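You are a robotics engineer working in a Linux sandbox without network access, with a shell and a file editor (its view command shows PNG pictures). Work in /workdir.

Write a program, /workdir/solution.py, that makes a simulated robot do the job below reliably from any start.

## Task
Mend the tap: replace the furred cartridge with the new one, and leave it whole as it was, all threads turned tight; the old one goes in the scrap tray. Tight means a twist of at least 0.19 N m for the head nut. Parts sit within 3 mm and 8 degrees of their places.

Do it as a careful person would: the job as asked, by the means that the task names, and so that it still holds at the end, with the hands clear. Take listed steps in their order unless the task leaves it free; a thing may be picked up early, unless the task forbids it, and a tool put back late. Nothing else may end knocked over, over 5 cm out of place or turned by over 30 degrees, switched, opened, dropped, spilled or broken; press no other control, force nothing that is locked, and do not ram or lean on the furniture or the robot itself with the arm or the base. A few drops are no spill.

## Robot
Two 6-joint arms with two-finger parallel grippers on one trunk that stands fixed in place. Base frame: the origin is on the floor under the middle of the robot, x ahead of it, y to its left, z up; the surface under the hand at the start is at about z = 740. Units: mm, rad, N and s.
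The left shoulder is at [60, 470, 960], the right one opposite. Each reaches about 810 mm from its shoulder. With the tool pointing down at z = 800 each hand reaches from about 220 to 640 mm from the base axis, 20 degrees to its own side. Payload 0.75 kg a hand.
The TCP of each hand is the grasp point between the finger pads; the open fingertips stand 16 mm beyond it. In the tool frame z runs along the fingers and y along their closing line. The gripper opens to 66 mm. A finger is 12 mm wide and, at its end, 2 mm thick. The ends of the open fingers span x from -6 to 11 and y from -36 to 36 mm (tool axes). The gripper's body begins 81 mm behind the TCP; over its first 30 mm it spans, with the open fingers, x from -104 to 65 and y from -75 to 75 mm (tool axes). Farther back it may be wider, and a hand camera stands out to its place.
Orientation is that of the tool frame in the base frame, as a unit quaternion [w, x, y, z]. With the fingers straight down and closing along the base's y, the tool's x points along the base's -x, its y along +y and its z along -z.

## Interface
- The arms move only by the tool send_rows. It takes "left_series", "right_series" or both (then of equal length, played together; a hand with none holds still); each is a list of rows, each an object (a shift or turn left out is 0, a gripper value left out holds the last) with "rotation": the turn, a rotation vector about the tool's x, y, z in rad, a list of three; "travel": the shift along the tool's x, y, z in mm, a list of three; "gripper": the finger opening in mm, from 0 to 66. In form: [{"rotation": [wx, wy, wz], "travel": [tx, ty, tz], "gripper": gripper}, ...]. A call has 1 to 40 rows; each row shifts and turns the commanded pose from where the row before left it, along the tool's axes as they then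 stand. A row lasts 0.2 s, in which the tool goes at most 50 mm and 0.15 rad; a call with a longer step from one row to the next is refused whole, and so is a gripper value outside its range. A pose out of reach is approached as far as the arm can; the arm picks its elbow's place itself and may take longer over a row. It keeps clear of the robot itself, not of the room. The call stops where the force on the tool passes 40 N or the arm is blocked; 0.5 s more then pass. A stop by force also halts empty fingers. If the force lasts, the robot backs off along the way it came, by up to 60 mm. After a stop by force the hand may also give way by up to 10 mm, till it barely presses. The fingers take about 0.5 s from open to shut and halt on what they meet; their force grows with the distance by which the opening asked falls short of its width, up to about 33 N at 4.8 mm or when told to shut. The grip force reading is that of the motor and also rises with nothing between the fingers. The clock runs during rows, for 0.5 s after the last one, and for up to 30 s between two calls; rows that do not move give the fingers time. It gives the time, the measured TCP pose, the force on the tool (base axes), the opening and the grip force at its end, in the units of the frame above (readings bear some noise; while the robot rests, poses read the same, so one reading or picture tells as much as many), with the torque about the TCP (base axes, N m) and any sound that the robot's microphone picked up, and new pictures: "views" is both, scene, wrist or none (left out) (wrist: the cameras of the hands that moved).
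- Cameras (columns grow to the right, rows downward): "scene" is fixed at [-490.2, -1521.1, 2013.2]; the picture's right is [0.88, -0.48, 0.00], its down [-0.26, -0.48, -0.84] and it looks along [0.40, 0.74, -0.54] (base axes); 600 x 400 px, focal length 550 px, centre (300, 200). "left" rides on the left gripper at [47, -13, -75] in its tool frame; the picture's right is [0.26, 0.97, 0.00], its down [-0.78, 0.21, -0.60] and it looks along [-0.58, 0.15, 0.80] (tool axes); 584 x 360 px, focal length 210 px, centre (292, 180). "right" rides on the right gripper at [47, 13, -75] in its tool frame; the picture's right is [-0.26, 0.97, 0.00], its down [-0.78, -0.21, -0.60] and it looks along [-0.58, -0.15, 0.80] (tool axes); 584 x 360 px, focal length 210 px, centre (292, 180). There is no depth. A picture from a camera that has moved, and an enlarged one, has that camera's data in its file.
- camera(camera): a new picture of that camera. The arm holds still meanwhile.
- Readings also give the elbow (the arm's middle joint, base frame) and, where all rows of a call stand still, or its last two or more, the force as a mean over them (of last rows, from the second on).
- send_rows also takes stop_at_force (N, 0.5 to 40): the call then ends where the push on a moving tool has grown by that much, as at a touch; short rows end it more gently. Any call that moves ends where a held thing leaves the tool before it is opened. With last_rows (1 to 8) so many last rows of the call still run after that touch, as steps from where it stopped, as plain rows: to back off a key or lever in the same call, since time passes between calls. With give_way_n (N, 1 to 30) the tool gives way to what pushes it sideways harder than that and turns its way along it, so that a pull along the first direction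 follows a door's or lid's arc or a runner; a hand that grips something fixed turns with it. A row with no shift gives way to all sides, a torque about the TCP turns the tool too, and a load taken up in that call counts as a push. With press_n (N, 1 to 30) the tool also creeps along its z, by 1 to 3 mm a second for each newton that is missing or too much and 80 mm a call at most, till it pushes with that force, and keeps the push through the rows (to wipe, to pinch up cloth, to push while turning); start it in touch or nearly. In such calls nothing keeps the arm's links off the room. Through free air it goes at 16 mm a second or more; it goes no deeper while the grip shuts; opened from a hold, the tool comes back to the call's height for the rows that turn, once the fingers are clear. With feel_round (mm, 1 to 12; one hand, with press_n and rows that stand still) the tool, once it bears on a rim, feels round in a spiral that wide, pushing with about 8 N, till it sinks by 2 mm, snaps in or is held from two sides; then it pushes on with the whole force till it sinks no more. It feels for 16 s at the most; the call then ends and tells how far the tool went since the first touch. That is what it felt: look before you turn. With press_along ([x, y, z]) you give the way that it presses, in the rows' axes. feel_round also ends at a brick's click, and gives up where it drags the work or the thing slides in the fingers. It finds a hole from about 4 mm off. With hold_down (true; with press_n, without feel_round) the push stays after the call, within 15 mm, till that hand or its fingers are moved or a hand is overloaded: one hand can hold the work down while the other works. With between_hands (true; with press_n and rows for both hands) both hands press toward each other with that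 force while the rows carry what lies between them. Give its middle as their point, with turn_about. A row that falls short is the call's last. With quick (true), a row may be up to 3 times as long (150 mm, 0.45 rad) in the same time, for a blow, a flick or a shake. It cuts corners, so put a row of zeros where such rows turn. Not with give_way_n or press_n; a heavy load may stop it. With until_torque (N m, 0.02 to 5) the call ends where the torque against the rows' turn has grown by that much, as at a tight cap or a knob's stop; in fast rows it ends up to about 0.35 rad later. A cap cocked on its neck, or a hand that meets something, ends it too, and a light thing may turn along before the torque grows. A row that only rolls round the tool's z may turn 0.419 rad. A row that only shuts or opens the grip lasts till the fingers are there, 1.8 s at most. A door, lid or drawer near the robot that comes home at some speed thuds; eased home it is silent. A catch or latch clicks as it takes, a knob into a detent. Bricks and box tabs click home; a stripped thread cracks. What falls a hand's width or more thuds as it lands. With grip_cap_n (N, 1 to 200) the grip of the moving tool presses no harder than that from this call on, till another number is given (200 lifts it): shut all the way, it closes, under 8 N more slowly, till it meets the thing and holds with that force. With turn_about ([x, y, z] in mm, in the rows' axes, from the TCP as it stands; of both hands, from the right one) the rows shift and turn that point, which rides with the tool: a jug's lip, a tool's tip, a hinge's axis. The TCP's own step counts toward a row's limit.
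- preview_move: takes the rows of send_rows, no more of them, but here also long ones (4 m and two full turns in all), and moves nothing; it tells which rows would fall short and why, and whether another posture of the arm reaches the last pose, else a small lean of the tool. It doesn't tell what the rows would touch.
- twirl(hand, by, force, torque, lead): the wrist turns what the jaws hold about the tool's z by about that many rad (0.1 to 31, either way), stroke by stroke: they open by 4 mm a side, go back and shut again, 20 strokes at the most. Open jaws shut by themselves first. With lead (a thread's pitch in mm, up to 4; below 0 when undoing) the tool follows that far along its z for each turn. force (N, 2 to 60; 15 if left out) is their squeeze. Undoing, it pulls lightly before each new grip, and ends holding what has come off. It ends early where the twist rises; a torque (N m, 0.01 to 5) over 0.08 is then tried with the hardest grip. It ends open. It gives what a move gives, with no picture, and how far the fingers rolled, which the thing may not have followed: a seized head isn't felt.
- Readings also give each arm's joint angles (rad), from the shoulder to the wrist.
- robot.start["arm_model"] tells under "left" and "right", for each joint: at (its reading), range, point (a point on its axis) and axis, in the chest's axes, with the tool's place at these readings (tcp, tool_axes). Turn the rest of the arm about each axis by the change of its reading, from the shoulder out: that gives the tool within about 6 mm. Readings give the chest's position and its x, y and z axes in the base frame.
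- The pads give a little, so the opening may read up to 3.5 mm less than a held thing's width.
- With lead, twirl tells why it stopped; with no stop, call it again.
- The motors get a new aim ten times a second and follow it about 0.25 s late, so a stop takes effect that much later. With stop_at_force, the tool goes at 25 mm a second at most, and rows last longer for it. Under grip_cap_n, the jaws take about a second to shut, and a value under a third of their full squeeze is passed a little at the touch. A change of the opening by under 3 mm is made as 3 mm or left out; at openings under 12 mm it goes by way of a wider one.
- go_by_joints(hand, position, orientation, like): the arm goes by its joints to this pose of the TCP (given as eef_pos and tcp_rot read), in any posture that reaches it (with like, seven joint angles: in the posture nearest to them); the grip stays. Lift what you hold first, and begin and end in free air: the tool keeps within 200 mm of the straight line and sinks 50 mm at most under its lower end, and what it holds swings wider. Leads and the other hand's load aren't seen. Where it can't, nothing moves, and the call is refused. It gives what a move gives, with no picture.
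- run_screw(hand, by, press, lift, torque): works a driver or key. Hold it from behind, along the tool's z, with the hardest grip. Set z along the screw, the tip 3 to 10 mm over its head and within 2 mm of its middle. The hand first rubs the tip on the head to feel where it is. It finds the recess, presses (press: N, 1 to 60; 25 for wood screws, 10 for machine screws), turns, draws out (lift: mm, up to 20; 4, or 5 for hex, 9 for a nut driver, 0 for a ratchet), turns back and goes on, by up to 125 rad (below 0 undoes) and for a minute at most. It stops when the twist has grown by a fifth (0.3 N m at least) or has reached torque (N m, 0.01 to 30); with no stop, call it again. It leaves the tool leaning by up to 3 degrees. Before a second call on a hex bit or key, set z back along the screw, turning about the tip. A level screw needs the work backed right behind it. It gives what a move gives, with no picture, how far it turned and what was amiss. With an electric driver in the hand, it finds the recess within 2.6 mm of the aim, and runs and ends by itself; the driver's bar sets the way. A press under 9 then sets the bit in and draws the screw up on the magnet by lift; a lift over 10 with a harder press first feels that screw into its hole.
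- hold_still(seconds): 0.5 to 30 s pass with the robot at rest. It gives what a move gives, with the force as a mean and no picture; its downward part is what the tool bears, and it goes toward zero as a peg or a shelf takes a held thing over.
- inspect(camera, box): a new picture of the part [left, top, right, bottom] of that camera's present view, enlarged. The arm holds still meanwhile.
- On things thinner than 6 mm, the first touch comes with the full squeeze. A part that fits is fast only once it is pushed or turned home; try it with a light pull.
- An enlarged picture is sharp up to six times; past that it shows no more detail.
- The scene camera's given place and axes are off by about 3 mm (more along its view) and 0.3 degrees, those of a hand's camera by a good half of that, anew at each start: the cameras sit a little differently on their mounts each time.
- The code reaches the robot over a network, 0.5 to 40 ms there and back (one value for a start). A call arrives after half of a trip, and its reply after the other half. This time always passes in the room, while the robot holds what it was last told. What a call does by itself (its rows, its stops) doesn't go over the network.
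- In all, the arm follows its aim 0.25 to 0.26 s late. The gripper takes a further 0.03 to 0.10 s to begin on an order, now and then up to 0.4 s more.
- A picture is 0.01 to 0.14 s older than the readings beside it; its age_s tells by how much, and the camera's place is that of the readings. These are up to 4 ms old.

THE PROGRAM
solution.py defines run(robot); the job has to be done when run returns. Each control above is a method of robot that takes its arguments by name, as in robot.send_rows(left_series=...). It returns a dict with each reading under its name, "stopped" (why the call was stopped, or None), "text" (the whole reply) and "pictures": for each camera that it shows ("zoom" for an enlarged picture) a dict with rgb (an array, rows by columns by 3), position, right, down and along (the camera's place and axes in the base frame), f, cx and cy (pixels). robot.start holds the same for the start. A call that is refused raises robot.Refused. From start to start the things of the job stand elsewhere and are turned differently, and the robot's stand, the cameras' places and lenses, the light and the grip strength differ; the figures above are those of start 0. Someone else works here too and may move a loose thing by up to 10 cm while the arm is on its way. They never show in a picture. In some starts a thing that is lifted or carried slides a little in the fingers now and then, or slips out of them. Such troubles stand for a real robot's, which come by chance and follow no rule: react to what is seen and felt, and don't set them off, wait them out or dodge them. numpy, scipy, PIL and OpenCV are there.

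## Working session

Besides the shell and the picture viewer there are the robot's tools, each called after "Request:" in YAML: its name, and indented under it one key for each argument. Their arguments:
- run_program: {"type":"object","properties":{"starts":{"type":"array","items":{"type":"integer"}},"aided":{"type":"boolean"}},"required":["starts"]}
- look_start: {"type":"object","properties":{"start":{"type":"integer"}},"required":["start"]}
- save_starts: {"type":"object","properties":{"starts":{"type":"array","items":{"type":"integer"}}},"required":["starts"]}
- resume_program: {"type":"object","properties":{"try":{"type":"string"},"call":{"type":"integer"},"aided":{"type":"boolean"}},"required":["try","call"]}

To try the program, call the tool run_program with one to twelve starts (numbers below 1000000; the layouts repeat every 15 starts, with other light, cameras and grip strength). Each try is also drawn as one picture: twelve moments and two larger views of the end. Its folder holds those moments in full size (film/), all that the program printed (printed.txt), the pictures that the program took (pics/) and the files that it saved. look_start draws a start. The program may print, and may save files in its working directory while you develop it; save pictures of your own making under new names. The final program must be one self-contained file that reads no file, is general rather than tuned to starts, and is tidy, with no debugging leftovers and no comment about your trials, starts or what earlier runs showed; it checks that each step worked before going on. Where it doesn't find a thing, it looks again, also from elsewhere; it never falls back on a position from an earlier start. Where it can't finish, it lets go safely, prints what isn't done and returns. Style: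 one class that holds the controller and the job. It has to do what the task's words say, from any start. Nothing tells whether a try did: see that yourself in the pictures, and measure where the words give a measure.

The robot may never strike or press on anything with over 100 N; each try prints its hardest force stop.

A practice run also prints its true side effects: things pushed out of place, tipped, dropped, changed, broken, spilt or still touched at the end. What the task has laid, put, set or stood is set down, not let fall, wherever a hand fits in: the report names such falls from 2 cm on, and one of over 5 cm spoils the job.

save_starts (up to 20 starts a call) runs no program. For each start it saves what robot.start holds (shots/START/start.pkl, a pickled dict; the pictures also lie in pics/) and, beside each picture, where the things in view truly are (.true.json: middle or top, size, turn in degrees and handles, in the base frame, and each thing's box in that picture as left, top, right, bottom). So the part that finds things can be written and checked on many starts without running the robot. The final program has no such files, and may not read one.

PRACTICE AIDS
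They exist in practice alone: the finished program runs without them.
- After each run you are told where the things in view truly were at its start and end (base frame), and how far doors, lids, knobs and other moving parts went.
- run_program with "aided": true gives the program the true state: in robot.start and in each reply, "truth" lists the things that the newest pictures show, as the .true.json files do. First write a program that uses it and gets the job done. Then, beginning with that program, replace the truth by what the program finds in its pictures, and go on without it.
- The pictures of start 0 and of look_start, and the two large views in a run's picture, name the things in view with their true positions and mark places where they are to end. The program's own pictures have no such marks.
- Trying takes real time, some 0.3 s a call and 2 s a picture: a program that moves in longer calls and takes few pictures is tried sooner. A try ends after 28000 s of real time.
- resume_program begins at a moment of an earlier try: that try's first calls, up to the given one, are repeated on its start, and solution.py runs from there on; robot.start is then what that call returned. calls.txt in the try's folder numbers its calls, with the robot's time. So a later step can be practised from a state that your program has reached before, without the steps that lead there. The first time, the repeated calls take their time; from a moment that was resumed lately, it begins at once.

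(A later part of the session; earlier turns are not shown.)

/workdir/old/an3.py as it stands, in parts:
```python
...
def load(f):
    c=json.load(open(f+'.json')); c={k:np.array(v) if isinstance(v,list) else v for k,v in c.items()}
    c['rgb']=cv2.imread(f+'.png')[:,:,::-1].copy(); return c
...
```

```bash
cd /workdir && cat body.py
```

```text
class TapMender:
    def __init__(self, robot):
        self.robot = robot
        self.now = dict(robot.start)
        self.left, self.right = self.make_arm("left"), self.make_arm("right")
        self.cap = self.make_part("cap", 36.3, 18., 19.5, 37.4, (0, 0, 145))
        self.nut = self.make_part("nut", 42.3, 20., 22., 57., (0, 0, 110))
        self.ring = self.make_part("ring", 28.6, 3., 15.5, 9., (0, 0, 131.5))
        self.old = self.make_part("old cartridge", 7.8, 72., 15.5, 91., (0, 0, 86))
        self.new = self.make_part("new cartridge", 7.8, 72., 15.5, 91., (*HOLDER, 4))
        self.parts = [self.cap, self.nut, self.ring, self.old, self.new]
        self.tray = None

    @staticmethod
    def make_part(name, gap, grip, radius, height, foot):
        return SimpleNamespace(name=name, gap=gap, grip=grip, radius=radius, height=height,
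                               foot=np.array(foot, float), axis=UP.copy(), held=False)

    # ------------------------------------------------------------ the arms

    def make_arm(self, name):
        start = self.robot.start
        model = start["arm_model"][name]
        chest = frame(start["chest position"], np.array(start["chest axes"]).T)
        axes = np.array(model["axis"])[JOINTS] @ chest[:3, :3].T
        arm = SimpleNamespace(
            name=name, side=1 if name == "left" else -1, hold=None, sag=np.zeros(6),
            at=np.array(model["at"])[JOINTS], axes=axes / np.linalg.norm(axes, axis=1)[:, None],
            points=apply(chest, np.array(model["point"])[JOINTS]),
            tool=chest @ frame(model["tcp"], np.array(model["tool_axes"]).T),
            limits=np.array(model["range"])[JOINTS].T + [[.12], [-.12]])
        self.read(arm)
        arm.command, arm.q_seen = arm.q.copy(), arm.q.copy()
        arm.mount = inverse(forward(arm, arm.q)[0]) @ camera_frame(start["pictures"][name])
        arm.x = np.zeros(27)
        arm.x[15:18] = arm.points[1] - UP * TABLE_Z
        arm.slop = np.array([1.5, 1.5, 2, 3, 3, 3]) * 1e-3
        arm.cov = np.diag(np.r_[.02, .02, .025, .06, .04, .07, arm.slop, .01, .01, .01,
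                                12, 12, 3, .002, .002, .03, 1.5, 1.5, 1.5, .003, .003, .003] ** 2)
        return arm

    def read(self, arm):
        """Joint angles that agree best with the joint and the pose readings."""
        w, x, y, z = self.now[arm.name + "_tcp_rot"]
        pose = frame(self.now[arm.name + "_eef_pos"], Rotation.from_quat([x, y, z, w]).as_matrix())
        q = np.array(self.now[arm.name + "_joint angles"])[JOINTS]
        at, jacobian = forward(arm, q)
        weight = np.array([.12, .12, .12, 8e-4, 8e-4, 8e-4]) ** -2
        arm.q = q + np.linalg.solve(jacobian.T * weight @ jacobian + np.eye(6) / 6e-4 ** 2,
                                    jacobian.T * weight @ between(at, pose))
        arm.gap = self.now[arm.name + "_finger_gap"]
        arm.force = np.array(self.now[arm.name + "_wrist_force"])
        arm.twist = self.now[arm.name + "_torque"][2]

    def call(self, control, **arguments):
        reply = getattr(self.robot, control)(**arguments)
        self.now.update(reply)
        self.read(self.left)
        self.read(self.right)
        return reply

    def pose(self, arm):
        return true_tool(arm, arm.q)[0]

    def send(self, arm, commands, rest=0, gripper=None, **options):
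        """Sends joint commands as rows; returns why the arm was stopped, if it was."""
        rows, last, stopped = [], forward(arm, arm.command)[0], None
        for command in commands:
            pose = forward(arm, command)[0]
            step = inverse(last) @ pose
            rows.append({"travel": step[:3, 3].tolist(), "rotation": rotv(step[:3, :3]).tolist()})
            last, arm.command = pose, command
        rows += [{} for _ in range(rest)]
        if gripper is not None:
            rows[0]["gripper"] = float(gripper)
        while rows and not stopped:
            stopped = self.call("send_rows", **{arm.name + "_series": rows[:40]}, **options)["stopped"]
            rows = rows[40:]
        if stopped:
            arm.command = arm.q.copy()
        if arm.hold and (arm.gap < arm.hold.part.gap / 2 or "left the tool" in (stopped or "")):
            part, arm.hold.part.foot = arm.hold.part, apply(self.pose(arm), arm.hold.foot)
            part.held, arm.hold = False, None
            raise Dropped("the %s slipped out of the fingers" % part.name)
        return stopped

    def follow(self, arm, path, learn=.5, start=None, **options):
        """Runs along joint waypoints, each joint's command leading by that joint's friction."""
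        path, start = np.array(path), arm.q if start is None else start
        steps = np.diff(np.vstack([start, path]), axis=0)
        lead, leads = np.clip((arm.command - start - arm.sag) / FRICTION, -1, 1), []
        for k in range(len(path)):
            ahead = steps[k:k + 3].sum(0)
            lead = np.where(np.abs(ahead) > 8e-4, np.sign(ahead), lead * .5)
            leads.append(lead)
        stopped = self.send(arm, path + arm.sag + FRICTION * leads, **options)
        if stopped:
            raise Trouble("the %s arm was stopped (%s)" % (arm.name, stopped))
        moved = (np.abs(lead) == 1) & (np.abs(path[-1] - start) > 8e-4)
        arm.sag += np.clip((path[-1] - arm.q) * moved * learn, -.008, .008)

    def move(self, arm, goal, step=25., within=None, **options):
        """Goes along the straight line to the goal pose, slowly at both ends."""
        start = self.pose(arm)
        way = between(start, goal)
        count = int(max(np.linalg.norm(way[:3]) / step, np.linalg.norm(way[3:]) / .09) * 1.25) + 1
        q, path = arm.q, []
        for t in np.arange(1, count + 1) / count:
            q, error = solve(arm, nudged(start, way * (t - np.sin(2 * np.pi * t) / (8 * np.pi))), q)
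            if error > 1:
                raise Trouble("the %s arm cannot reach %s" % (arm.name, goal[:3, 3].round()))
            path.append(q)
        self.follow(arm, path, **options)
        if within:
            self.settle(arm, goal, within)

    def settle(self, arm, goal, within, upright=.5):
        """Takes out the error that friction has left, moving as few joints as will do."""
        weight = np.array([1, 1, upright, 40, 40, 10])
        for tries in range(30):
            pose, jacobian = true_tool(arm, arm.q)
            error, jacobian = between(pose, goal) * weight, jacobian * weight[:, None]
            if np.linalg.norm(error) < within * max(1, tries / 10):
                return
            chosen = []
            while len(chosen) < 6:
                fits = {j: np.linalg.lstsq(jacobian[:, chosen + [j]], error, rcond=None)[0] for j in range(6) if j not in chosen}
                left = {j: np.linalg.norm(error - jacobian[:, chosen + [j]] @ step) for j, step in fits.items()}
                chosen.append(min(left, key=left.get))
                if left[chosen[-1]] < .6 * within:
                    break
            target = arm.q.copy()
            target[chosen] += fits[chosen[-1]] / max(1, np.abs(fits[chosen[-1]]).max() / .06)
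            self.follow(arm, [target])

    def lower(self, arm, goal, push=5., step=3.):
        """Goes straight down in short steps till something bears the hand up; returns its height over the goal."""
        height, free, sags = self.pose(arm)[2, 3] - goal[2, 3], [], [arm.sag.copy()]
        last = solve(arm, nudged(goal, UP * height), arm.q)[0]
        while height > -3 * step - 3:
            height -= step
            target = solve(arm, nudged(goal, UP * height), last)[0]
            self.follow(arm, [target], learn=.3, start=last)
            last = target
            sags.append(arm.sag.copy())
            if len(free) >= 2 and arm.force[2] > np.median(free[-5:]) + push:
                arm.sag = sags[max(len(sags) - 3, 0)]
                break
            free.append(arm.force[2])
        return self.pose(arm)[2, 3] - goal[2, 3]

    def shift(self, arm, up=0., roll=0., **options):
        """Raises and rolls the command as it stands, so that a push that is there stays."""
        way = solve(arm, nudged(self.pose(arm), UP * up), arm.q)[0] - arm.q + ROLL * roll
        count = int(max(abs(roll) / .14, abs(up) / 8)) + 1
        return self.send(arm, [arm.command + way * (k + 1) / count for k in range(count)], **options)

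    def relax(self, arm):
        self.send(arm, [arm.q + arm.sag])

    def grip(self, arm, opening):
        self.send(arm, [], rest=1, gripper=opening)

    # ------------------------------------------------------------ planning

    def bearing(self, arm, point):
        way = np.asarray(point)[:2] - arm.x[15:17]
        return np.arctan2(way[1], way[0])

    def stretch(self, arm, pose):
        """Distance from the shoulder to the wrist."""
        return np.linalg.norm(apply(pose, [0, 0, -200]) - arm.x[15:18])

    def lean_for(self, arm, point):
        """The least lean at which the arm reaches the point with ease."""
        return next((lean for lean in np.arange(0, 1.2, .05)
                     if self.stretch(arm, tool_frame(point, self.bearing(arm, point), lean)) < 584), 1.2)

    def clearance(self, points, but=None):
        """How far the points keep from the tap, the holder, the leaflet and the parts that stand about."""
        posts = [(0, 0, 24, 125), (-35, 0, 16, 98), (-65, 0, 16, 98), (-95, 0, 18, 98), (50, -135, 28, 22), (50, -185, 28, 22)]
        posts += [(*part.foot[:2], part.radius, part.foot[2] + part.height) for part in self.parts
                  if not part.held and part is not but and (but is None or np.linalg.norm((part.foot - but.foot)[:2]) > 5)]
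        posts = np.array(posts, float)
        beside = np.linalg.norm(points[:, None, :2] - posts[:, :2], axis=2) - posts[:, 2]
        leaflet = (95 + .55 * points[:, 2] - points[:, 0]) * .85
        return min(np.maximum(beside, points[:, 2:] - posts[:, 3]).min(), leaflet.min())

    def heading_for(self, arm, point, lean, local, opening, part=None):
        """The heading at which the hand has room at the point, and the wrist is neither straight nor wound up."""
        bearing, best = self.bearing(arm, point), []
        hand = hand_points(opening)
        for turn in np.arange(-6, 7) * .25:
            pose = tool_frame(point, bearing + turn, lean, local)
            high = nudged(pose, UP * max(CARRY_Z - pose[2, 3], 0))
            cost = abs(turn + .1 * arm.side) + .5 * max(15 - self.clearance(apply(pose, hand), part), 0)
            for each in (pose, high):
                q, error = solve(arm, each, np.r_[arm.q[0], .5, 1., 0., 1.2, 0.])
                cost += 20 * max(.5 - q[4], 0) + 100 * (error > 1) + max(self.stretch(arm, each) - 590, 0)
            best.append((cost, bearing + turn))
        return min(best)[1]

    def travel(self, arm, goal, step=25., within=None):
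        """Goes to the goal pose by way of a height that clears everything."""
        start = self.pose(arm)
        if np.linalg.norm((goal - start)[:2, 3]) > 15:
            for pose in (start, goal):
                if pose[2, 3] < CARRY_Z - 8:
                    self.move(arm, self.raised(arm, pose), 20.)
        self.move(arm, goal, step, within)

    def raised(self, arm, pose):
        """The pose lifted to the carrying height; an empty hand leans as far as its reach asks."""
        point, (heading, lean) = np.r_[pose[:2, 3], CARRY_Z], attitude(pose)
        if arm.hold is None and self.stretch(arm, tool_frame(point, heading, lean)) > 592:
            heading, lean = self.bearing(arm, point), self.lean_for(arm, point)
        return tool_frame(point, heading, lean)

    def park(self, arm):
        self.travel(arm, tool_frame(np.r_[arm.x[15:17] + [200, -150 * arm.side], 300], -.5 * arm.side))

    def make_way(self, arm):
        """Takes the other arm out of this one's way."""
        other = self.left if arm is self.right else self.right
        if np.linalg.norm(self.pose(other)[:2, 3] - other.x[15:17] - [200, -150 * other.side]) > 30:
            self.park(other)

    # ------------------------------------------------------------- looking

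    def outlines(self, eye):
        screws = [circle((38 * a, 48 * b, 9.3), 4.25, 12) for a in (1, -1) for b in (1, -1)]
        found = [("plate", *block((0, 0), (49.8, 59.8), 8.1, eye, 1.4)),
                 ("screw", *map(np.vstack, zip(*screws))),
                 ("holder", *block((50, -159.9), (21.9, 49.9), 21.8, eye)),
                 ("hole", *circle((50, -185, 21.8), 12.75))]
        if self.is_at(self.cap, AXIS):
            found.append(("dot", *circle((0, 0, 182.4), 6.9)))
        if self.is_at(self.new, HOLDER) and not self.is_at(self.ring, HOLDER):
            found.append(("flange", *circle((*HOLDER, 49.5), 15.45)))
        return found

    @staticmethod
    def is_at(part, place):
        return not part.held and np.linalg.norm(part.foot[:2] - place) < 5

    def enlarge(self, arm, points, margin=6):
        """An enlarged picture of that part of the arm's view which holds the points."""
        whole = self.robot.start["pictures"][arm.name]
        size = np.array(whole["rgb"].shape[1::-1])
        pixels = np.clip(project(whole, true_camera(arm, arm.q), points), 0, size)
        low, high = pixels.min(0) - margin, pixels.max(0) + margin
        box = np.clip(((high - low) / size).max(), 1 / 6, 1) * size
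        corner = np.clip((low + high - box) / 2, 0, size - box)
        box = [int(round(v)) for v in (*corner, *(corner + box))]
        return self.call("inspect", camera=arm.name, box=box)["pictures"]["zoom"]

    def camera_jacobian(self, arm, x):
        camera = true_camera(arm, arm.q, x)
        return camera, np.array([between(camera, true_camera(arm, arm.q, x + 1e-5 * e)) for e in np.eye(27)]).T / 1e-5

    def sight(self, arm, search=False):
        """Takes the tap's fixed outlines as landmarks and improves the arm's calibration by them."""
        marks = np.vstack([outline[1] for outline in self.outlines(true_camera(arm, arm.q)[:3, 3])])
        picture = self.enlarge(arm, marks, 30 if search else 6)
        keep = np.ones(27)
        keep[6:12] = np.exp(-np.abs(arm.q - arm.q_seen).sum() / 1.5)
        arm.x, arm.cov, arm.q_seen = arm.x * keep, arm.cov * np.outer(keep, keep), arm.q.copy()
        arm.cov[6:12, 6:12] += np.diag((1 - keep[6:12] ** 2) * arm.slop ** 2)
        noise = np.diag(np.array([.1, .1, .1, 5e-4, 5e-4, 5e-4]) ** 2)
        prior, jacobian = self.camera_jacobian(arm, arm.x)
        spread = jacobian @ arm.cov @ jacobian.T + noise
        start = prior
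        if search:
            score = plate_scores(picture, prior, (-150, -150), (150, 150))
            start = nudged(prior, np.r_[150 - 2.5 * np.array(np.unravel_index(score.argmax(), score.shape)), 0])
        camera, left_over, good = fit_camera([picture], self.outlines, prior, spread, start, 12 if search else 5)
        if good < (40 if search else 25):
            return 0
        x = arm.x
        for _ in range(3):
            at, jacobian = self.camera_jacobian(arm, x)
            spread = jacobian @ arm.cov @ jacobian.T + noise
            gain = arm.cov @ jacobian.T @ np.linalg.inv(spread)
            x = arm.x + gain @ (between(at, camera) + jacobian @ (x - arm.x))
        left_over = np.linalg.inv(np.linalg.inv(left_over) + np.linalg.inv(spread) * .05)
        arm.x, arm.cov = x, arm.cov - gain @ (spread - left_over) @ gain.T
        return good

    def find_tap(self):
        low, high, total = np.array([150., -400.]), np.array([750., 400.]), 0
        for picture in self.robot.start["pictures"].values():
            score = plate_scores(picture, nudged(camera_frame(picture), -UP * TABLE_Z), low, high)
            total = total + cv2.GaussianBlur(cv2.dilate(np.maximum(score, 0), np.ones((5, 5))), (0, 0), 4)
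        place = low + 2.5 * np.array(np.unravel_index(total.argmax(), total.shape))
        for arm in (self.left, self.right):
            arm.x[15:17] = arm.points[1, :2] - place

    def calibrate(self, arm):
        """Looks at the tap from several sides, to learn where the hand truly is."""
        self.make_way(arm)
        bearing, far = self.bearing(arm, AXIS), np.linalg.norm(arm.x[15:17])
        back, way, seen = max(50, far - 530), arm.x[15:17] / far, 0
        for more, z, turn, lean in ((0, 260, .5, 0), (0, 250, -.6, 0), (0, 250, 1.3, 0), (60, 230, 0, .35), (0, 240, 0, 0)):
            self.move(arm, tool_frame(np.r_[way * (back + more), z], bearing + turn * arm.side, lean), rest=1)
            seen += self.sight(arm, search=not seen) > 0
        if seen < 3:
            raise Trouble("the %s camera has not found the tap" % arm.name)
        arm.lean = self.lean_for(arm, UP * CARRY_Z)
        self.move(arm, tool_frame(np.r_[way * 25, CARRY_Z], self.bearing(arm, AXIS), arm.lean), rest=1)
        self.sight(arm)

    def locate(self, arm, part):
        raise NotImplementedError

    def check_hold(self, arm):
        raise NotImplementedError

    def locate_tray(self, arm):
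        raise NotImplementedError

    # ------------------------------------------------------------ handling

    def close_on(self, arm, part):
        self.relax(arm)
        self.grip(arm, 0)
        if abs(arm.gap - part.gap) > 2.5:
            self.grip(arm, part.gap + 20)
            raise Trouble("the fingers have not caught the %s" % part.name)
        pose = self.pose(arm)
        foot = apply(inverse(pose), part.foot) * [1, 0, 1]
        part.held, arm.hold = True, SimpleNamespace(part=part, foot=foot, lean=attitude(pose)[1])

    def let_go(self, arm):
        part = arm.hold.part
        self.relax(arm)
        part.foot, part.held, arm.hold = apply(self.pose(arm), arm.hold.foot), False, None
        self.grip(arm, min(part.gap + 20, 64))
        pose = self.pose(arm)
        self.move(arm, nudged(pose, UP * (part.foot[2] + part.height + 40 - pose[2, 3])), 8.)

    def approach(self, arm, part, local=PAD):
        """Brings the open hand over a standing part and looks where that is; returns the heading for the grip."""
        opening = min(part.gap + 22, 64)
        self.make_way(arm)
        for _ in range(5):
            place = part.foot.copy()
            heading = self.heading_for(arm, place + UP * part.grip, arm.lean, local, opening, part)
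            self.travel(arm, tool_frame(place + UP * (part.height + 28), heading, arm.lean, local), 15.)
            self.grip(arm, opening)
            self.locate(arm, part)
            if np.linalg.norm(part.foot - place) < 10:
                return heading
        raise Trouble("the %s keeps changing its place" % part.name)

    def take(self, arm, part):
        heading = self.approach(arm, part)
        self.move(arm, tool_frame(part.foot + UP * part.grip, heading, arm.lean, PAD), 8., .8)
        self.close_on(arm, part)
        return self.loosen(arm)

    def loosen(self, arm):
        """Tries with a light pull whether the held part comes, and lifts it clear if so."""
        start = self.pose(arm)
        if not self.comes_free(arm):
            self.let_go(arm)
            return False
        self.move(arm, nudged(start, UP * min(CARRY_Z - start[2, 3], 80)), 6.)
        return True

    def comes_free(self, arm):
        """Tries with a growing pull whether the gripped part can be lifted."""
        height = self.pose(arm)[2, 3]
        for _ in range(5):
            self.shift(arm, 4.)
            if self.pose(arm)[2, 3] > height + 5:
                return True
        self.relax(arm)
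        return False

    def take_ring(self, arm):
        """Feels for the ring's top, so that the fingertips take the ring and not the flange under it."""
        ring, tip = self.ring, np.array([3.5 + 8 * arm.lean, 0, 16])
        heading = self.approach(arm, ring, tip)
        top = tool_frame(ring.foot + UP * ring.height, heading, arm.lean, tip)
        self.move(arm, nudged(top, UP * 10), 8., 1.)
        self.grip(arm, 18)
        touch = self.lower(arm, top, step=2.)
        self.relax(arm)
        self.move(arm, nudged(top, UP * (touch + 3)))
        self.grip(arm, 42)
        self.move(arm, nudged(top, UP * (touch - 6)), 3.)
        self.settle(arm, nudged(top, UP * (touch - 6)), .7, 1.)
        self.close_on(arm, ring)
        return self.loosen(arm)

    def holding(self, arm, point, heading):
        """The tool pose at which the held part stands upright on the point."""
        return tool_frame(point, heading, arm.hold.lean, arm.hold.foot)

    def bring(self, arm, point, hover):
        """Carries the held part over the point and looks how it sits in the fingers; returns the heading."""
        hold = arm.hold
        heading = self.heading_for(arm, point, hold.lean, hold.foot, hold.part.gap + 20, hold.part)
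        self.travel(arm, self.holding(arm, point + UP * hover, heading), 15.)
        self.check_hold(arm)
        return heading

    def set_down(self, arm, point):
        heading = self.bring(arm, point, 18.)
        self.move(arm, self.holding(arm, point + UP * 12, heading), 8., 2.)
        self.lower(arm, self.holding(arm, point, heading))
        self.let_go(arm)

    def fit(self, arm, point, mouth):
        """Lowers the held part from over the mouth to the point; returns by how much it stays short of it."""
        hover = mouth + 10 - point[2]
        heading = self.bring(arm, point, hover)
        self.sight(arm)
        for ahead, aside in ((0, 0), (2.5, 0), (-2.5, 0), (0, 2), (0, -2), (5, 0), (-5, 0)):
            aim = point + rotm(UP * heading) @ [ahead, aside, 0]
            self.move(arm, self.holding(arm, aim + UP * hover, heading), 8., .7)
            short = self.lower(arm, self.holding(arm, aim, heading), step=3.5)
            if short < 3:
                return short
            self.relax(arm)
            self.move(arm, nudged(self.pose(arm), UP * (hover - short)), 6.)
            self.check_hold(arm)
        raise Trouble("the %s does not go into its place" % arm.hold.part.name)

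    def start_stroke(self, arm, roll):
        """Takes the nut with the tool upright and the wrist wound to roll."""
        nut = self.nut
        goal = tool_frame(UP * (nut.foot[2] + 24), self.bearing(arm, AXIS) - roll)
        self.shift(arm, roll=roll - arm.q[5])
        self.settle(arm, goal, 1.)
        self.relax(arm)
        self.grip(arm, 0)
        if abs(arm.gap - nut.gap) > 2.5:
            raise Trouble("the fingers have not caught the nut")

    def end_stroke(self, arm):
        self.relax(arm)
        self.grip(arm, 60)

    def reach_nut(self):
        arm = min((self.left, self.right), key=lambda each: np.linalg.norm(each.x[15:17]))
        self.make_way(arm)
        bearing = self.bearing(arm, AXIS)
        self.travel(arm, tool_frame(UP * 205, bearing, arm.lean), 15.)
        self.grip(arm, 62)
        self.sight(arm)
        self.move(arm, tool_frame(UP * (self.nut.foot[2] + 24), bearing), 8.)
        return arm

    def leave_nut(self, arm):
        self.shift(arm, roll=-arm.q[5])
        self.move(arm, tool_frame(UP * 205, self.bearing(arm, AXIS), arm.lean), 8.)

    def unscrew(self):
        arm, nut = self.reach_nut(), self.nut
        for stroke in range(9):
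            self.start_stroke(arm, 2.)
            grip = self.pose(arm)
            if stroke == 0:
                self.shift(arm, roll=-.7)
            left = arm.q[5] + 2
            stopped = self.shift(arm, left * LEAD, -left, until_torque=.25)
            nut.foot[2] = min(nut.foot[2] + (2 - arm.q[5]) * LEAD, 117.5)
            self.relax(arm)
            seat = self.pose(arm)
            off = (stopped or stroke >= 4) and self.comes_free(arm)
            print("undo", stroke, (seat - grip)[:3, 3], arm.q[5], off, arm.gap)
            if off:
                nut.foot[2] = 117.5
                self.lower(arm, seat, step=2.)
            self.end_stroke(arm)
            if off:
                return self.leave_nut(arm)
        self.leave_nut(arm)
        raise Trouble("the nut does not come off")

    def screw_on(self):
        arm, nut = self.reach_nut(), self.nut
        for _ in range(10):
            self.start_stroke(arm, -2.)
            self.shift(arm, -4.)
            stopped = self.shift(arm, -4 * LEAD, 4., until_torque=.25)
            print("screw", arm.q[5], arm.twist, stopped, self.pose(arm)[2, 3])
            nut.foot[2] = max(nut.foot[2] - (arm.q[5] + 2) * LEAD, 110.)
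            peak = 0
            if stopped:
                out = []
                for _ in range(20):
                    self.shift(arm, roll=.03)
                    peak = max(peak, arm.twist)
                    out.append("%.2f:%.2f" % (arm.q[5], arm.twist))
                    if peak > .5:
                        break
                print(*out)
            self.end_stroke(arm)
            if peak > .4:
                return self.leave_nut(arm)
        self.leave_nut(arm)
        raise Trouble("the nut does not come tight")

    # ------------------------------------------------------------- the job

    def run(self):
        left, right = self.left, self.right
        self.find_tap()
        self.calibrate(left)
        self.locate_tray(left)
        self.calibrate(right)
        assert self.take(right, self.cap)
        self.set_down(right, np.array([-70., -135., 0.]))
        self.unscrew()
        assert self.take(right, self.nut)
        self.set_down(right, np.array([-70., -215., 0.]))
        assert self.take_ring(right)
        print("ring short", self.fit(right, np.r_[HOLDER, 49.5], 95.))
        self.let_go(right)
        assert self.take(left, self.old)
        self.bring(left, np.r_[self.tray, 4], 50.)
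        self.locate_tray(left)
        self.set_down(left, np.r_[self.tray, 4])
        assert self.take(right, self.new)
        print("new short", self.fit(right, UP * 86, 120.))
        self.let_go(right)
        self.ring.foot = UP * 131.5
        assert self.take(right, self.nut)
        print("nut short", self.fit(right, UP * 117.5, 177.))
        self.let_go(right)
        self.screw_on()
        assert self.take(right, self.cap)
        print("cap short", self.fit(right, UP * 145, 177.))
        self.shift(right, -6., rest=1)
        self.let_go(right)
        self.park(right)
```

```bash
cd /workdir && cat dbg.py && cat sol_v1.py && cat build.sh && cat ser.py
```

```text
import zlib,pickle,os,sys,json,traceback,numpy as np,cv2
import tap
from tap import *
np.set_printoptions(precision=2,suppress=True,linewidth=200)
TRUE={'cap':'push cap','nut':'head nut','ring':'thrust ring','old cartridge':'furred cartridge','new cartridge':'new cartridge'}
def overlay(pic,cam,outs,reach=1.):
    im=pic['rgb'][:,:,::-1].copy()
    for k,P,N in outs:
        for a in project(pic,cam,P):
            if np.abs(a).max()<2000: cv2.circle(im,tuple(np.round(a*16).astype(int)),12,(0,0,255),-1,cv2.LINE_AA,4)
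        f=find_edges(pic,cam,k,P,N,reach) if k in EDGES else None
        if f is not None:
            for a in project(pic,cam,f[0]): cv2.circle(im,tuple(np.round(a*16).astype(int)),14,(0,255,0),-1,cv2.LINE_AA,4)
    return im
class Debug:
    ncall=0; nimg=0; ticks=None; tag='pic'; origin=None
    def call(s,control,**kw):
        r=super().call(control,**kw); s.ncall+=1
        if not hasattr(s,'trace'): s.trace=[]
        s.trace.append(dict(n=s.ncall,control=control,kw=kw,r={k:v for k,v in r.items() if k!='pictures'},ql=s.left.q.copy(),qr=s.right.q.copy(),cl=s.left.command.copy(),cr=s.right.command.copy(),xl=s.left.x.copy(),xr=s.right.x.copy(),sl=s.left.sag.copy(),sr=s.right.sag.copy()))
        s.snap()
        if r.get('stopped'): print('   STOP',s.ncall,control,r['stopped'])
        extra=[l for l in r['text'].split('\n') if not l.startswith(('left','right','time','chest','stopped','stops so')) and 'times;' not in l and l.strip()]
        if extra and control not in('inspect','camera'): print('   TEXT',s.ncall,extra)
        if control in('inspect','camera'):
            p=list(r['pictures'].values())[0]; s.lastpic=p
            if kw['camera']!='scene':
                arm=getattr(s,kw['camera']); os.makedirs('shots',exist_ok=True)
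                h=arm.hold
                pickle.dump(dict(pic={k:v for k,v in p.items() if k not in('smooth','rgb')},png=cv2.imencode('.png',p['rgb'])[1],cam=true_camera(arm,arm.q),tool=s.pose(arm),gap=arm.gap,arm=arm.name,truth=r.get('truth'),origin=s.origin,
                    hold=h and (h.part.name,h.foot,h.lean),parts={q.name:(q.foot.copy(),q.axis.copy(),q.held) for q in s.parts}),open(f'shots/{s.ncall:04d}_{s.tag}.pkl','wb'))
        return r
    def img(s,im,tag):
        s.nimg+=1; os.makedirs('dbg',exist_ok=True); cv2.imwrite(f'dbg/{s.ncall:04d}_{tag}.jpg',im,[1,92])
    def sight(s,arm,search=False):
        tool=s.pose(arm); s.tag='sight'; good=super().sight(arm,search); d=between(tool,s.pose(arm)); s.tag='pic'
        print(f'   sight#{s.ncall} {arm.name[0]} at {tool[:3,3].round()} good={good} shift={d[:3]} rot={np.degrees(d[3:])}')
        cam=true_camera(arm,arm.q); s.img(overlay(s.lastpic,cam,s.outlines(cam[:3,3])),'sight'); return good
    def show(s,arm,tag='',goal=None):
        P=s.pose(arm); n=s.now
        e=f'p={P[:3,3].round(1)}' if goal is None else f'err={between(goal,P)[:3].round(1)} {np.degrees(between(goal,P)[3:]).round(1)}'
        print(f"#{s.ncall} t={n['time']:.0f} {tag} {arm.name[0]} {e} Fz={arm.force[2]} Tz={n[arm.name+'_torque'][2]} gap={arm.gap} q={arm.q.round(2)}")
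    def follow(s,arm,*a,**k):
        super().follow(arm,*a,**k)
        if s.ticks is not None:
            e=between(s.tgoal,s.pose(arm)); s.ticks.append(f'{e[2]:.0f}({e[0]:.1f},{e[1]:.1f}|{arm.force[2]:.0f})')
    def lower(s,arm,goal,*a,**k):
        s.ticks=[]; s.tgoal=goal; r=None
        try: r=super().lower(arm,goal,*a,**k); return r
        finally: print(f'   lower#{s.ncall}',' '.join(s.ticks),'->',r and np.round(r,1)); s.ticks=None
    def close_on(s,arm,part):
        try: super().close_on(arm,part)
        finally: s.show(arm,'close '+part.name+(f' foot={arm.hold.foot} lean={arm.hold.lean:.2f}' if arm.hold else ''))
    def let_go(s,arm):
        part=arm.hold.part; s.show(arm,'let go '+part.name); super().let_go(arm)
    def checkpoint(s,name):
        d={k:v for k,v in s.__dict__.items() if k not in('robot','trace','lastpic')}; d['start']=s.robot.start; d['ncall']=s.ncall; d['nimg']=s.nimg
        pickle.dump(d,open(f'ck_{name}.pkl','wb')); print('CHECKPOINT',name,s.ncall)
    def snap(s):
        s.trace[-1]['state']=zlib.compress(pickle.dumps({k:v for k,v in s.__dict__.items() if k not in('robot','trace','lastpic','now','ticks')}),1)
    def dump(s): pickle.dump(dict(trace=getattr(s,'trace',[]),left=s.left,right=s.right,start=s.robot.start),open('trace.pkl','wb'))
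    @classmethod
    def resume(c,robot,run,n):
        d=pickle.load(open(f'/workdir/runs/{run}/trace.pkl','rb')); s=c.__new__(c); t=[t for t in d['trace'] if t['n']==n][0]
        s.now=dict(robot.start); s.robot=robot
        if 'state' in t: s.__dict__.update(pickle.loads(zlib.decompress(t['state']))); robot.start=d['start']
        else:
            robot.start=pickle.load(open('/workdir/shots/%s/start.pkl'%run.split('start')[1],'rb')); now=s.now; s.__init__(robot); s.now=now; s.left,s.right=d['left'],d['right']; s.ncall=n
            for a in(s.left,s.right): k=a.name[0]; a.x,a.command,a.sag=t['x'+k],t['c'+k],t['s'+k]; s.read(a)
        return s
    @classmethod
    def restore(c,robot,path):
        s=c.__new__(c); d=pickle.load(open(path,'rb')); robot.start=d.pop('start'); s.__dict__.update(d); s.robot=robot; return s
def true_of(s,name):
    for t in s.now.get('truth') or []:
        if t['name']==name: return t
def tline(s,t):
    return f"{t['name']} c={np.array(t['centre'])-s.origin} tilt={t.get('tilt')} yaw={t.get('yaw')}"
def zoom(s,arm,centre,half,tag):
    c=np.array(centre,float); pts=c+np.array([[a,b,d] for a in(-1,1) for b in(-1,1) for d in(-1,1)])*half
    s.tag=tag; p=s.enlarge(arm,pts,0); s.img(p['rgb'][:,:,::-1].copy(),tag); s.tag='pic'; return p
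def whole(s,arm,tag):
    s.tag=tag; p=s.call('camera',camera=arm.name)['pictures'][arm.name]; s.img(p['rgb'][:,:,::-1].copy(),tag); s.tag='pic'; return p
import sys,os; sys.path.insert(0,'/workdir')
from dbg import *
class J(Debug,TapMender):
    def locate(s,arm,part):
        if np.linalg.norm(part.foot[:2])<5 or np.linalg.norm(part.foot[:2]-HOLDER)<5: s.sight(arm)
        k=part.name[:3]
        zoom(s,arm,part.foot+UP*min(part.height,60)/2,[part.radius+8,part.radius+8,part.height/2+5],'at_'+k)
        whole(s,arm,'atw_'+k); t=true_of(s,TRUE[part.name])
        if t is None: print('NOT SEEN',part.name); return
        c=np.array(t['centre'])-s.origin; print('   locate',tline(s,t),'believed',part.foot)
        if np.linalg.norm(c[:2]-part.foot[:2])>3: print('MOVED',part.name); part.foot[:2]=c[:2]
    def check_hold(s,arm):
        h=arm.hold; part=h.part; k=part.name[:3]; P=s.pose(arm); f=apply(P,h.foot)
        zoom(s,arm,f+UP*part.height/2,[part.radius+4,part.radius+4,part.height/2+3],'held_'+k)
        whole(s,arm,'heldw_'+k); t=true_of(s,TRUE[part.name])
        if t is None: print('NOT SEEN held',part.name); return
        c=np.array(t['centre'])-s.origin; H=t['size'][2]; d=c-(f+UP*H/2)
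        print('   HOLD',part.name,'off',d.round(1),'tilt',t['tilt'],'gap',arm.gap, 'SLID' if np.linalg.norm(d)>3 or t['tilt']>3 else '')
    def locate_tray(s,arm):
        whole(s,arm,'tray'); t=true_of(s,'scrap tray')
        if t is None: print('tray not seen')
        else:
            c=(np.array(t['centre'])-s.origin)[:2]
            if np.linalg.norm(c-s.tray)>3: print('MOVED tray',s.tray,c)
            s.tray=c
    def let_go(s,arm):
        part=arm.hold.part; super().let_go(arm); whole(s,arm,'left_'+part.name[:3]); t=true_of(s,TRUE[part.name])
        print('   after',t and tline(s,t),'believed',part.foot)
def run(robot):
    s=J(robot)
    s.origin=np.array(true_of(s,'push cap')['centre'])*[1,1,0]+[0,0,740]; s.tray=(np.array(true_of(s,'scrap tray')['centre'])-s.origin)[:2]
    print('origin',s.origin,'tray',s.tray)
    try: s.run(); print('DONE')
    except Exception:
        traceback.print_exc(file=sys.stdout)
        for a in(s.left,s.right): whole(s,a,'fail')
    finally: s.dump()
#!/bin/sh
cd /workdir && cat head.py body.py > tap.py
import pickle,numpy as np,sys
sys.path.insert(0,'/workdir')
from tap import *
np.set_printoptions(precision=1,suppress=True,linewidth=220,floatmode='fixed',formatter={'float':lambda v:'%6.1f'%v})
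d=pickle.load(open(sys.argv[1]+'/trace.pkl','rb')); T=d['trace']; name=sys.argv[2]; k=name[0]; A=d[name]
for a,b in list(zip(T,T[1:]))[int(sys.argv[3])-2:int(sys.argv[4])]:
    if name+'_series' not in b['kw']: continue
    q=b['q'+k]; P=true_tool(A,q,b['x'+k])[0]
    print(b['n'],'%2d'%len(b['kw'][name+'_series']),'dc',(b['c'+k]-a['c'+k])*1e3,'dq',(q-a['q'+k])*1e3,'lag',(b['c'+k]-q)*1e3,P[:3,3],'%.0f'%b['r'][name+'_finger_gap'])
```

```bash
cd /workdir && grep -H -E "MOVED|SLID|NOT SEEN|slipped" runs/022_start*/printed.txt | cut -c1-200; echo; cut -c1-260 runs/022_start2/printed.txt | tail -40
```

```text
runs/022_start10/printed.txt:   HOLD ring off [ 0.7 -0.   3.8] tilt 0 gap 29.2 SLID
runs/022_start11/printed.txt:    raise Dropped("the %s slipped out of the fingers" % part.name)
runs/022_start11/printed.txt:tap.Dropped: the old cartridge slipped out of the fingers
runs/022_start6/printed.txt:   HOLD new cartridge off [1.1 1.6 0.4] tilt 4 gap 8.0 SLID
runs/022_start8/printed.txt:   HOLD old cartridge off [-4.3 -1.3 -0.7] tilt 2 gap 8.0 SLID
runs/022_start8/printed.txt:   HOLD old cartridge off [-4.4 -1.6 -0.8] tilt 2 gap 8.0 SLID

   lower#53 13(2.4,3.1|2) 10(2.5,2.1|2) 5(2.2,2.0|2) 3(2.6,2.7|2) -1(1.4,0.9|4) -1(1.3,1.0|11) -> -0.7
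#53 t=74 let go cap r p=[ -66.9 -131.8   26.3] Fz=11.0 Tz=0.01 gap=36.3 q=[0.89 0.53 1.89 0.02 0.54 0.1 ]
   after push cap c=[ -68. -136.   18.] tilt=0 yaw=-93.0 believed [ -68.9  -134.36   -0.76]
   sight#63 l at [  1.   0. 200.] good=128 shift=[-0.16 -0.08 -0.22] rot=[-0.03  0.03 -0.01]
   STOP 99 send_rows stopped in row 4 (left hand): the torque grew by the amount asked; the commanded pose is now the measured one
undo 0 [-17.02 -27.16   4.04] 2.259950667936264 False 0.0
Traceback (most recent call last):
  File "solution.py", line 33, in run
    try: s.run(); print('DONE')
         ~~~~~^^
  File "/workdir/tap.py", line 817, in run
    self.unscrew()
    ~~~~~~~~~~~~^^
  File "/workdir/tap.py", line 763, in unscrew
    self.start_stroke(arm, 2.)
    ~~~~~~~~~~~~~~~~~^^^^^^^^^
  File "/workdir/tap.py", line 736, in start_stroke
    self.settle(arm, goal, 1.)
    ~~~~~~~~~~~^^^^^^^^^^^^^^^
  File "/workdir/tap.py", line 435, in settle
    self.follow(arm, [target])
    ~~~~~~~~~~~^^^^^^^^^^^^^^^
  File "/workdir/dbg.py", line 44, in follow
    super().follow(arm,*a,**k)
    ~~~~~~~~~~~~~~^^^^^^^^^^^^
  File "/workdir/tap.py", line 397, in follow
    stopped = self.send(arm, path + arm.sag + FRICTION * leads, **options)
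  File "/workdir/tap.py", line 378, in send
    stopped = self.call("send_rows", **{arm.name + "_series": rows[:40]}, **options)["stopped"]
              ~~~~~~~~~^^^^^^^^^^^^^^^^^^^^^^^^^^^^^^^^^^^^^^^^^^^^^^^^^^^^^^^^^^^^^
  File "/workdir/dbg.py", line 18, in call
    r=super().call(control,**kw); s.ncall+=1
  File "/workdir/tap.py", line 357, in call
    reply = getattr(self.robot, control)(**arguments)
Refused: row 1 steps farther than a row can; nothing moved
```

```bash
cd /workdir && python3 ser.py runs/022_start2 left 63 101 | cut -c1-230; python3 - <<'E'
import pickle,numpy as np
np.set_printoptions(precision=3,suppress=True,linewidth=200)
d=pickle.load(open('runs/022_start2/trace.pkl','rb')); T=d['trace']
for t in T[62:70]+T[92:101]:
    print(t['n'],t['control'],t['ql'],t['r'].get('left_joint angles'),t['r'].get('left_finger_gap'),t['r'].get('left_wrist_force'),t['r'].get('left_torque'))
print(d['left'].axes, d['left'].limits)
E
```

```text
64 11 dc [   6.5  151.4  -30.4   -4.6  -18.5    9.0] dq [   0.1  113.3   -8.9   -9.1  -32.6    5.7] lag [   3.6    7.4   -2.3    4.2    2.3    1.1] [   3.4   -1.0  139.0] 62
65 15 dc [   0.0    0.0    0.0    0.0    0.0 2010.3] dq [   0.3   15.1  -16.3    1.7   17.6 2005.7] lag [   3.3   -7.7   14.0    2.5  -15.3    5.7] [   2.4   -0.3  135.2] 62
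66  1 dc [  -0.7   -1.4   -1.9   -2.0    4.1   60.6] dq [  -0.1   -0.2   -4.7   -0.4    6.3   61.0] lag [   2.7   -9.0   16.9    1.0  -17.6    5.3] [   2.5   -0.1  136.8] 62
67  1 dc [  -0.4   -0.8   -3.3   -1.2    6.3   60.5] dq [   0.4    0.5   -4.9    0.1    6.7   54.8] lag [   2.0  -10.3   18.4   -0.3  -17.9   11.0] [   2.1   -0.0  137.9] 62
68  1 dc [  -0.0    0.1   -4.3   -0.6    6.7   57.4] dq [  -0.1   -0.1   -4.9    0.4    5.8   63.1] lag [   2.1  -10.1   19.1   -1.3  -17.1    5.3] [   2.1    0.0  139.5] 62
69  1 dc [  -0.1    0.1   -4.6    0.1    5.8   61.5] dq [   0.1   -0.3   -3.8   -2.6    3.9   62.4] lag [   1.9   -9.8   18.3    1.5  -15.1    4.5] [   2.5    0.2  140.8] 62
70  1 dc [  -0.0   -0.0   -4.2   -1.2    3.9   61.2] dq [   0.3    0.2   -5.0    0.1    4.8   57.9] lag [   1.6  -10.0   19.1    0.2  -16.1    7.8] [   2.5   -0.0  142.2] 62
71  1 dc [   0.1    0.1   -4.6   -0.5    4.8   58.9] dq [   0.3    1.6   -7.3    0.1    3.8   60.4] lag [   1.4  -11.4   21.8   -0.4  -15.0    6.4] [   2.8   -0.7  143.5] 62
72  1 dc [   0.3    0.9   -6.3   -0.5    3.8   60.2] dq [   0.0   -0.6    1.7   -2.6   -1.8   58.9] lag [   1.7   -9.9   13.8    1.6   -9.4    7.7] [   3.2   -0.5  143.3] 62
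73  1 dc [   0.2    0.1   -1.8   -1.5    0.1   59.4] dq [  -0.3    5.8  -20.3    0.4   16.2   64.3] lag [   2.2  -15.6   32.3   -0.4  -25.6    2.8] [   3.7   -1.0  146.1] 62
74  1 dc [  -0.2    2.4   -9.7   -0.2   11.0   62.2] dq [   0.2    0.9   -2.1   -0.4    1.3   57.6] lag [   1.8  -14.2   24.6   -0.2  -15.8    7.4] [   3.8   -1.2  146.2] 62
75  1 dc [   0.0    1.6   -0.1   -0.3   -0.1   58.8] dq [  -0.1    0.4    2.0    0.3   -5.1   61.4] lag [   1.9  -13.0   22.6   -0.7  -10.8    4.7] [   4.1   -1.6  145.3] 62
76  1 dc [   0.1    0.9    2.0   -0.4   -3.2   60.7] dq [   0.2    0.6   12.0   -0.1   -8.5   55.7] lag [   1.9  -12.7   12.6   -1.0   -5.5    9.7] [   3.4   -0.9  141.4] 62
77  1 dc [  -0.0    1.4   -2.7    0.2    0.2   57.9] dq [  -0.3   -0.7   -0.2   -1.1    8.4   56.9] lag [   2.1  -10.6   10.1    0.2  -13.7   10.7] [   2.8    0.7  141.9] 62
78  1 dc [  -0.2    0.6   -1.8   -0.3    6.6   58.4] dq [   0.4    0.5  -14.3   -0.7   13.3   65.4] lag [   1.6  -10.6   22.6    0.5  -20.4    3.7] [   3.0    0.3  145.8] 62
79  1 dc [   0.1   -0.2   -3.0   -0.5    9.5   62.7] dq [  -0.0    1.9   -4.6   -0.2    2.5   58.1] lag [   1.7  -12.7   24.2    0.2  -13.3    8.3] [   3.2    0.0  146.1] 62
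80  1 dc [   0.0    0.8   -1.0   -0.3    0.1   59.1] dq [  -0.3   -0.0    0.3    1.0    5.5   62.9] lag [   2.1  -12.0   22.9   -1.1  -18.7    4.4] [   2.6    0.9  146.0] 62
81  1 dc [  -0.2    0.4    1.4    0.4    1.4   61.5] dq [   0.3   -0.1    3.2   -1.4   -7.8   60.6] lag [   1.6  -11.5   21.1    0.7   -9.4    5.3] [   3.1    0.3  145.1] 62
82  1 dc [   0.0    0.1    2.8   -0.3   -4.9   60.3] dq [  -0.3    1.5   15.2   -0.2  -11.7   59.6] lag [   2.0  -12.9    8.8    0.5   -2.6    6.0] [   2.6    1.3  139.7] 62
83  1 dc [  -0.1    0.8    8.0   -0.3   -6.4   59.8] dq [   0.4   -0.4    1.6    0.0   -0.0   34.1] lag [   1.5  -11.7   15.2    0.2   -9.0   31.7] [   2.3    1.4  139.5] 62
84  1 dc [   0.1    0.2    1.6   -0.2   -0.9   42.1] dq [  -0.6   -0.1    0.2    3.5    0.4    2.6] lag [   2.2  -11.5   16.6   -3.5  -10.2   71.2] [   1.9    1.3  139.5] 62
85  1 dc [  -0.2   -0.1    1.2    1.6   -0.9   10.6] dq [   0.0   -0.1    4.9    0.2   -2.3    0.6] lag [   2.0  -11.4   12.9   -2.2   -8.8   81.2] [   1.5    1.8  138.1] 62
86  1 dc [  -0.1   -0.1    3.1    0.9   -1.9    8.6] dq [  -5.7   -0.2    0.5    8.6    5.3    2.2] lag [   7.6  -11.3   15.5   -9.9  -16.0   87.6] [   2.0    3.6  138.1] 62
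87  1 dc [  -2.9    0.4   -5.4   13.3    2.3   10.2] dq [  -0.1   -0.1   -0.1   -0.0   -0.0   -0.0] lag [   4.8  -10.8   10.2    3.5  -13.7   97.9] [   2.1    3.6  138.1] 62
88  1 dc [  -1.5    0.1   -2.5    0.4   -0.6    8.0] dq [  -3.2    0.4   -0.5    1.5   -5.3   -0.2] lag [   6.6  -11.1    8.2    2.5   -9.0  106.1] [   4.0    3.6  138.0] 62
89  1 dc [  -1.9  -13.4    9.0   -1.9   -4.4    7.8] dq [  -6.0   -1.4   12.1    3.9   -5.7    0.9] lag [  10.6  -23.0    5.1   -3.3   -7.7  112.9] [   5.2    6.3  135.3] 62
90  1 dc [  -5.1   -1.2    6.8    1.0   -4.0    8.9] dq [  -0.4   -2.9    4.8    1.1   -4.3   -0.2] lag [   6.0  -21.3    7.1   -3.4   -7.3  122.0] [   5.2    6.3  135.5] 62
91  1 dc [  -1.4    6.0   -4.5    1.1    0.7    7.8] dq [  -1.9   -0.7    1.4   -0.1   -4.4   -0.7] lag [   6.5  -14.6    1.2   -2.2   -2.2  130.5] [   6.5    6.5  135.4] 62
92  1 dc [  -1.5    2.6   -1.6    0.5   -1.7    7.3] dq [  -3.2    0.1   -0.4    3.2    5.8    0.4] lag [   8.1  -12.0    0.1   -4.9   -9.7  137.4] [   6.8    8.0  135.5] 62
93  1 dc [   0.6  -11.1   10.4    1.8   -1.1    8.4] dq [  -0.0   -0.1   -0.0    0.0    0.1    0.0] lag [   8.7  -23.0   10.5   -3.1  -10.8  145.8] [   6.8    8.0  135.6] 62
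94  1 dc [   0.4   -0.5    0.9    0.9   -1.2    8.0] dq [  -1.3   -0.3   -0.0    4.3   -7.4    0.3] lag [  10.5  -23.2   11.5   -6.5   -4.6  153.5] [   7.6    6.7  135.8] 62
95  1 dc [  -0.2   -0.8    1.4    3.2   -4.9    8.3] dq [  -2.2   -0.5    8.4    5.6   -6.6    3.7] lag [  12.4  -23.5    4.5   -8.9   -2.8  158.1] [   7.4    7.2  133.6] 62
96  1 dc [  -7.5   13.3   -8.0    7.6    1.9  -53.8] dq [  -2.8   -0.4   -3.2    6.6    1.2  -34.2] lag [   7.7   -9.8   -0.3   -7.8   -2.2  138.5] [   7.9    7.0  134.8] 62
97  1 dc [   0.0    0.0    0.0    0.0    0.0    0.0] dq [  15.3    0.3   -4.9    3.1    7.0    0.3] lag [  -7.7  -10.1    4.6  -10.9   -9.2  138.2] [   0.3    1.7  136.1] 42
98  5 dc [   0.0    0.0    0.0    0.0    0.0 -700.0] dq [  12.7    5.0  -12.3   13.1  -35.2 -703.1] lag [ -20.4  -15.0   16.8  -24.0   26.1  141.3] [  -2.1  -11.7  137.1] 38
99 31 dc [  -0.0   -0.9   -4.1   -0.0    4.9 -4322.8] dq [  23.3   -1.9   -3.3   11.2  -16.3 -294.5] lag [ -43.6  -14.0   16.0  -35.1   47.3 -3887.0] [ -12.5  -23.9  139.4] 18
100  1 dc [  48.5    3.8  -19.5   33.9  -48.2 3991.3] dq [   7.7   -0.4   -1.8   -0.3    7.2  114.7] lag [  -2.8   -9.8   -1.7   -1.0   -8.1  -10.4] [ -16.8  -25.5  140.2] 0
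101  1 dc [  -0.0   -1.8  -10.0   -0.1   11.8    0.6] dq [   0.2   -0.7    0.3   -0.2    1.8    1.4] lag [  -3.0  -10.8  -12.0   -0.9    1.8  -11.1] [ -17.0  -25.2  140.5] 0
102  1 dc [  -0.0   -1.7  -10.0   -0.1   11.8    0.6] dq [   0.0    2.9   -5.3    0.0    5.5    0.1] lag [  -3.0  -15.5  -16.8   -0.9    8.1  -10.6] [ -17.1  -25.1  140.4] 0
63 inspect [ 0.94   0.746  0.822  0.019  1.452 -0.016] None None None None
64 send_rows [ 0.94   0.859  0.813  0.01   1.419 -0.01 ] [0.939, 0.859, 0.0, 0.813, 0.01, 1.419, -0.01] 62.0 [1.8, -2.3, 2.4] [0.02, 0.06, -0.06]
65 send_rows [0.94  0.874 0.797 0.012 1.437 1.995] [0.941, 0.874, 0.0, 0.796, 0.012, 1.436, 1.995] 62.0 [-8.5, 13.2, -0.7] [-0.03, -0.05, -0.1]
66 send_rows [0.94  0.874 0.792 0.012 1.443 2.056] [0.941, 0.874, 0.0, 0.792, 0.012, 1.443, 2.056] 62.0 [-9.7, 13.5, -1.5] [-0.08, -0.04, -0.1]
67 send_rows [0.94  0.875 0.787 0.012 1.45  2.111] [0.941, 0.874, 0.0, 0.787, 0.012, 1.45, 2.112] 62.0 [-8.1, 12.6, -1.9] [-0.08, -0.08, -0.06]
68 send_rows [0.94  0.875 0.782 0.012 1.456 2.174] [0.941, 0.874, 0.0, 0.782, 0.012, 1.456, 2.175] 62.0 [-9.8, 14.3, -1.9] [-0.09, -0.04, -0.1]
69 send_rows [0.94  0.874 0.778 0.009 1.459 2.237] [0.941, 0.874, 0.0, 0.778, 0.01, 1.459, 2.236] 62.0 [-9.5, 13.1, -1.9] [-0.05, -0.11, -0.12]
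70 send_rows [0.94  0.874 0.773 0.009 1.464 2.295] [0.941, 0.874, 0.0, 0.773, 0.01, 1.464, 2.295] 62.0 [-10.5, 14.4, -0.6] [-0.09, -0.07, -0.1]
93 send_rows [0.92  0.881 0.783 0.027 1.47  3.056] [0.92, 0.881, 0.0, 0.784, 0.026, 1.47, 3.056] 62.0 [-0.1, -0.1, -1.8] [0.07, 0.01, -0.01]
94 send_rows [0.918 0.881 0.783 0.031 1.462 3.056] [0.918, 0.881, 0.0, 0.784, 0.031, 1.463, 3.056] 62.0 [7.6, -11.0, 0.6] [0.13, 0.01, -0.02]
95 send_rows [0.916 0.88  0.792 0.037 1.456 3.06 ] [0.916, 0.88, 0.0, 0.792, 0.037, 1.456, 3.06] 62.0 [-0.5, 0.2, -2.1] [-0.08, -0.11, -0.04]
96 send_rows [0.913 0.88  0.788 0.043 1.457 3.026] [0.913, 0.88, 0.0, 0.789, 0.044, 1.457, 3.026] 62.0 [-10.3, 9.8, -2.4] [-0.15, -0.07, 0.11]
97 send_rows [0.929 0.88  0.784 0.046 1.464 3.026] [0.929, 0.88, 0.0, 0.784, 0.047, 1.464, 3.026] 41.9 [-6.1, 2.4, 1.3] [0.15, -0.26, 0.16]
98 send_rows [0.941 0.885 0.771 0.059 1.429 2.323] [0.941, 0.885, 0.0, 0.771, 0.059, 1.428, 2.323] 38.0 [6.2, -17.7, -0.8] [0.23, 0.38, -0.04]
99 send_rows [0.965 0.883 0.768 0.07  1.412 2.029] [0.965, 0.883, 0.0, 0.768, 0.07, 1.412, 2.028] 18.2 [8.3, -16.6, 4.6] [0.22, 0.65, -0.29]
100 send_rows [0.972 0.883 0.766 0.07  1.419 2.143] [0.972, 0.883, 0.0, 0.766, 0.07, 1.419, 2.143] 0.0 [3.7, -8.6, -0.7] [-0.05, 0.0, -0.13]
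101 send_rows [0.973 0.882 0.767 0.07  1.421 2.145] [0.972, 0.881, 0.0, 0.766, 0.07, 1.421, 2.145] 0.0 [-9.0, 7.5, -10.6] [-0.26, -0.09, -0.13]
[[ 0.     0.    -1.   ]
 [ 0.769  0.639  0.   ]
 [ 0.769  0.639  0.   ]
 [-0.639  0.769  0.029]
 [ 0.769  0.639 -0.002]
 [ 0.015 -0.015  1.   ]] [[-2.934 -1.695  0.155 -2.934 -1.713 -2.934]
 [ 2.934  1.102  2.987  2.934  2.079  2.934]]
```

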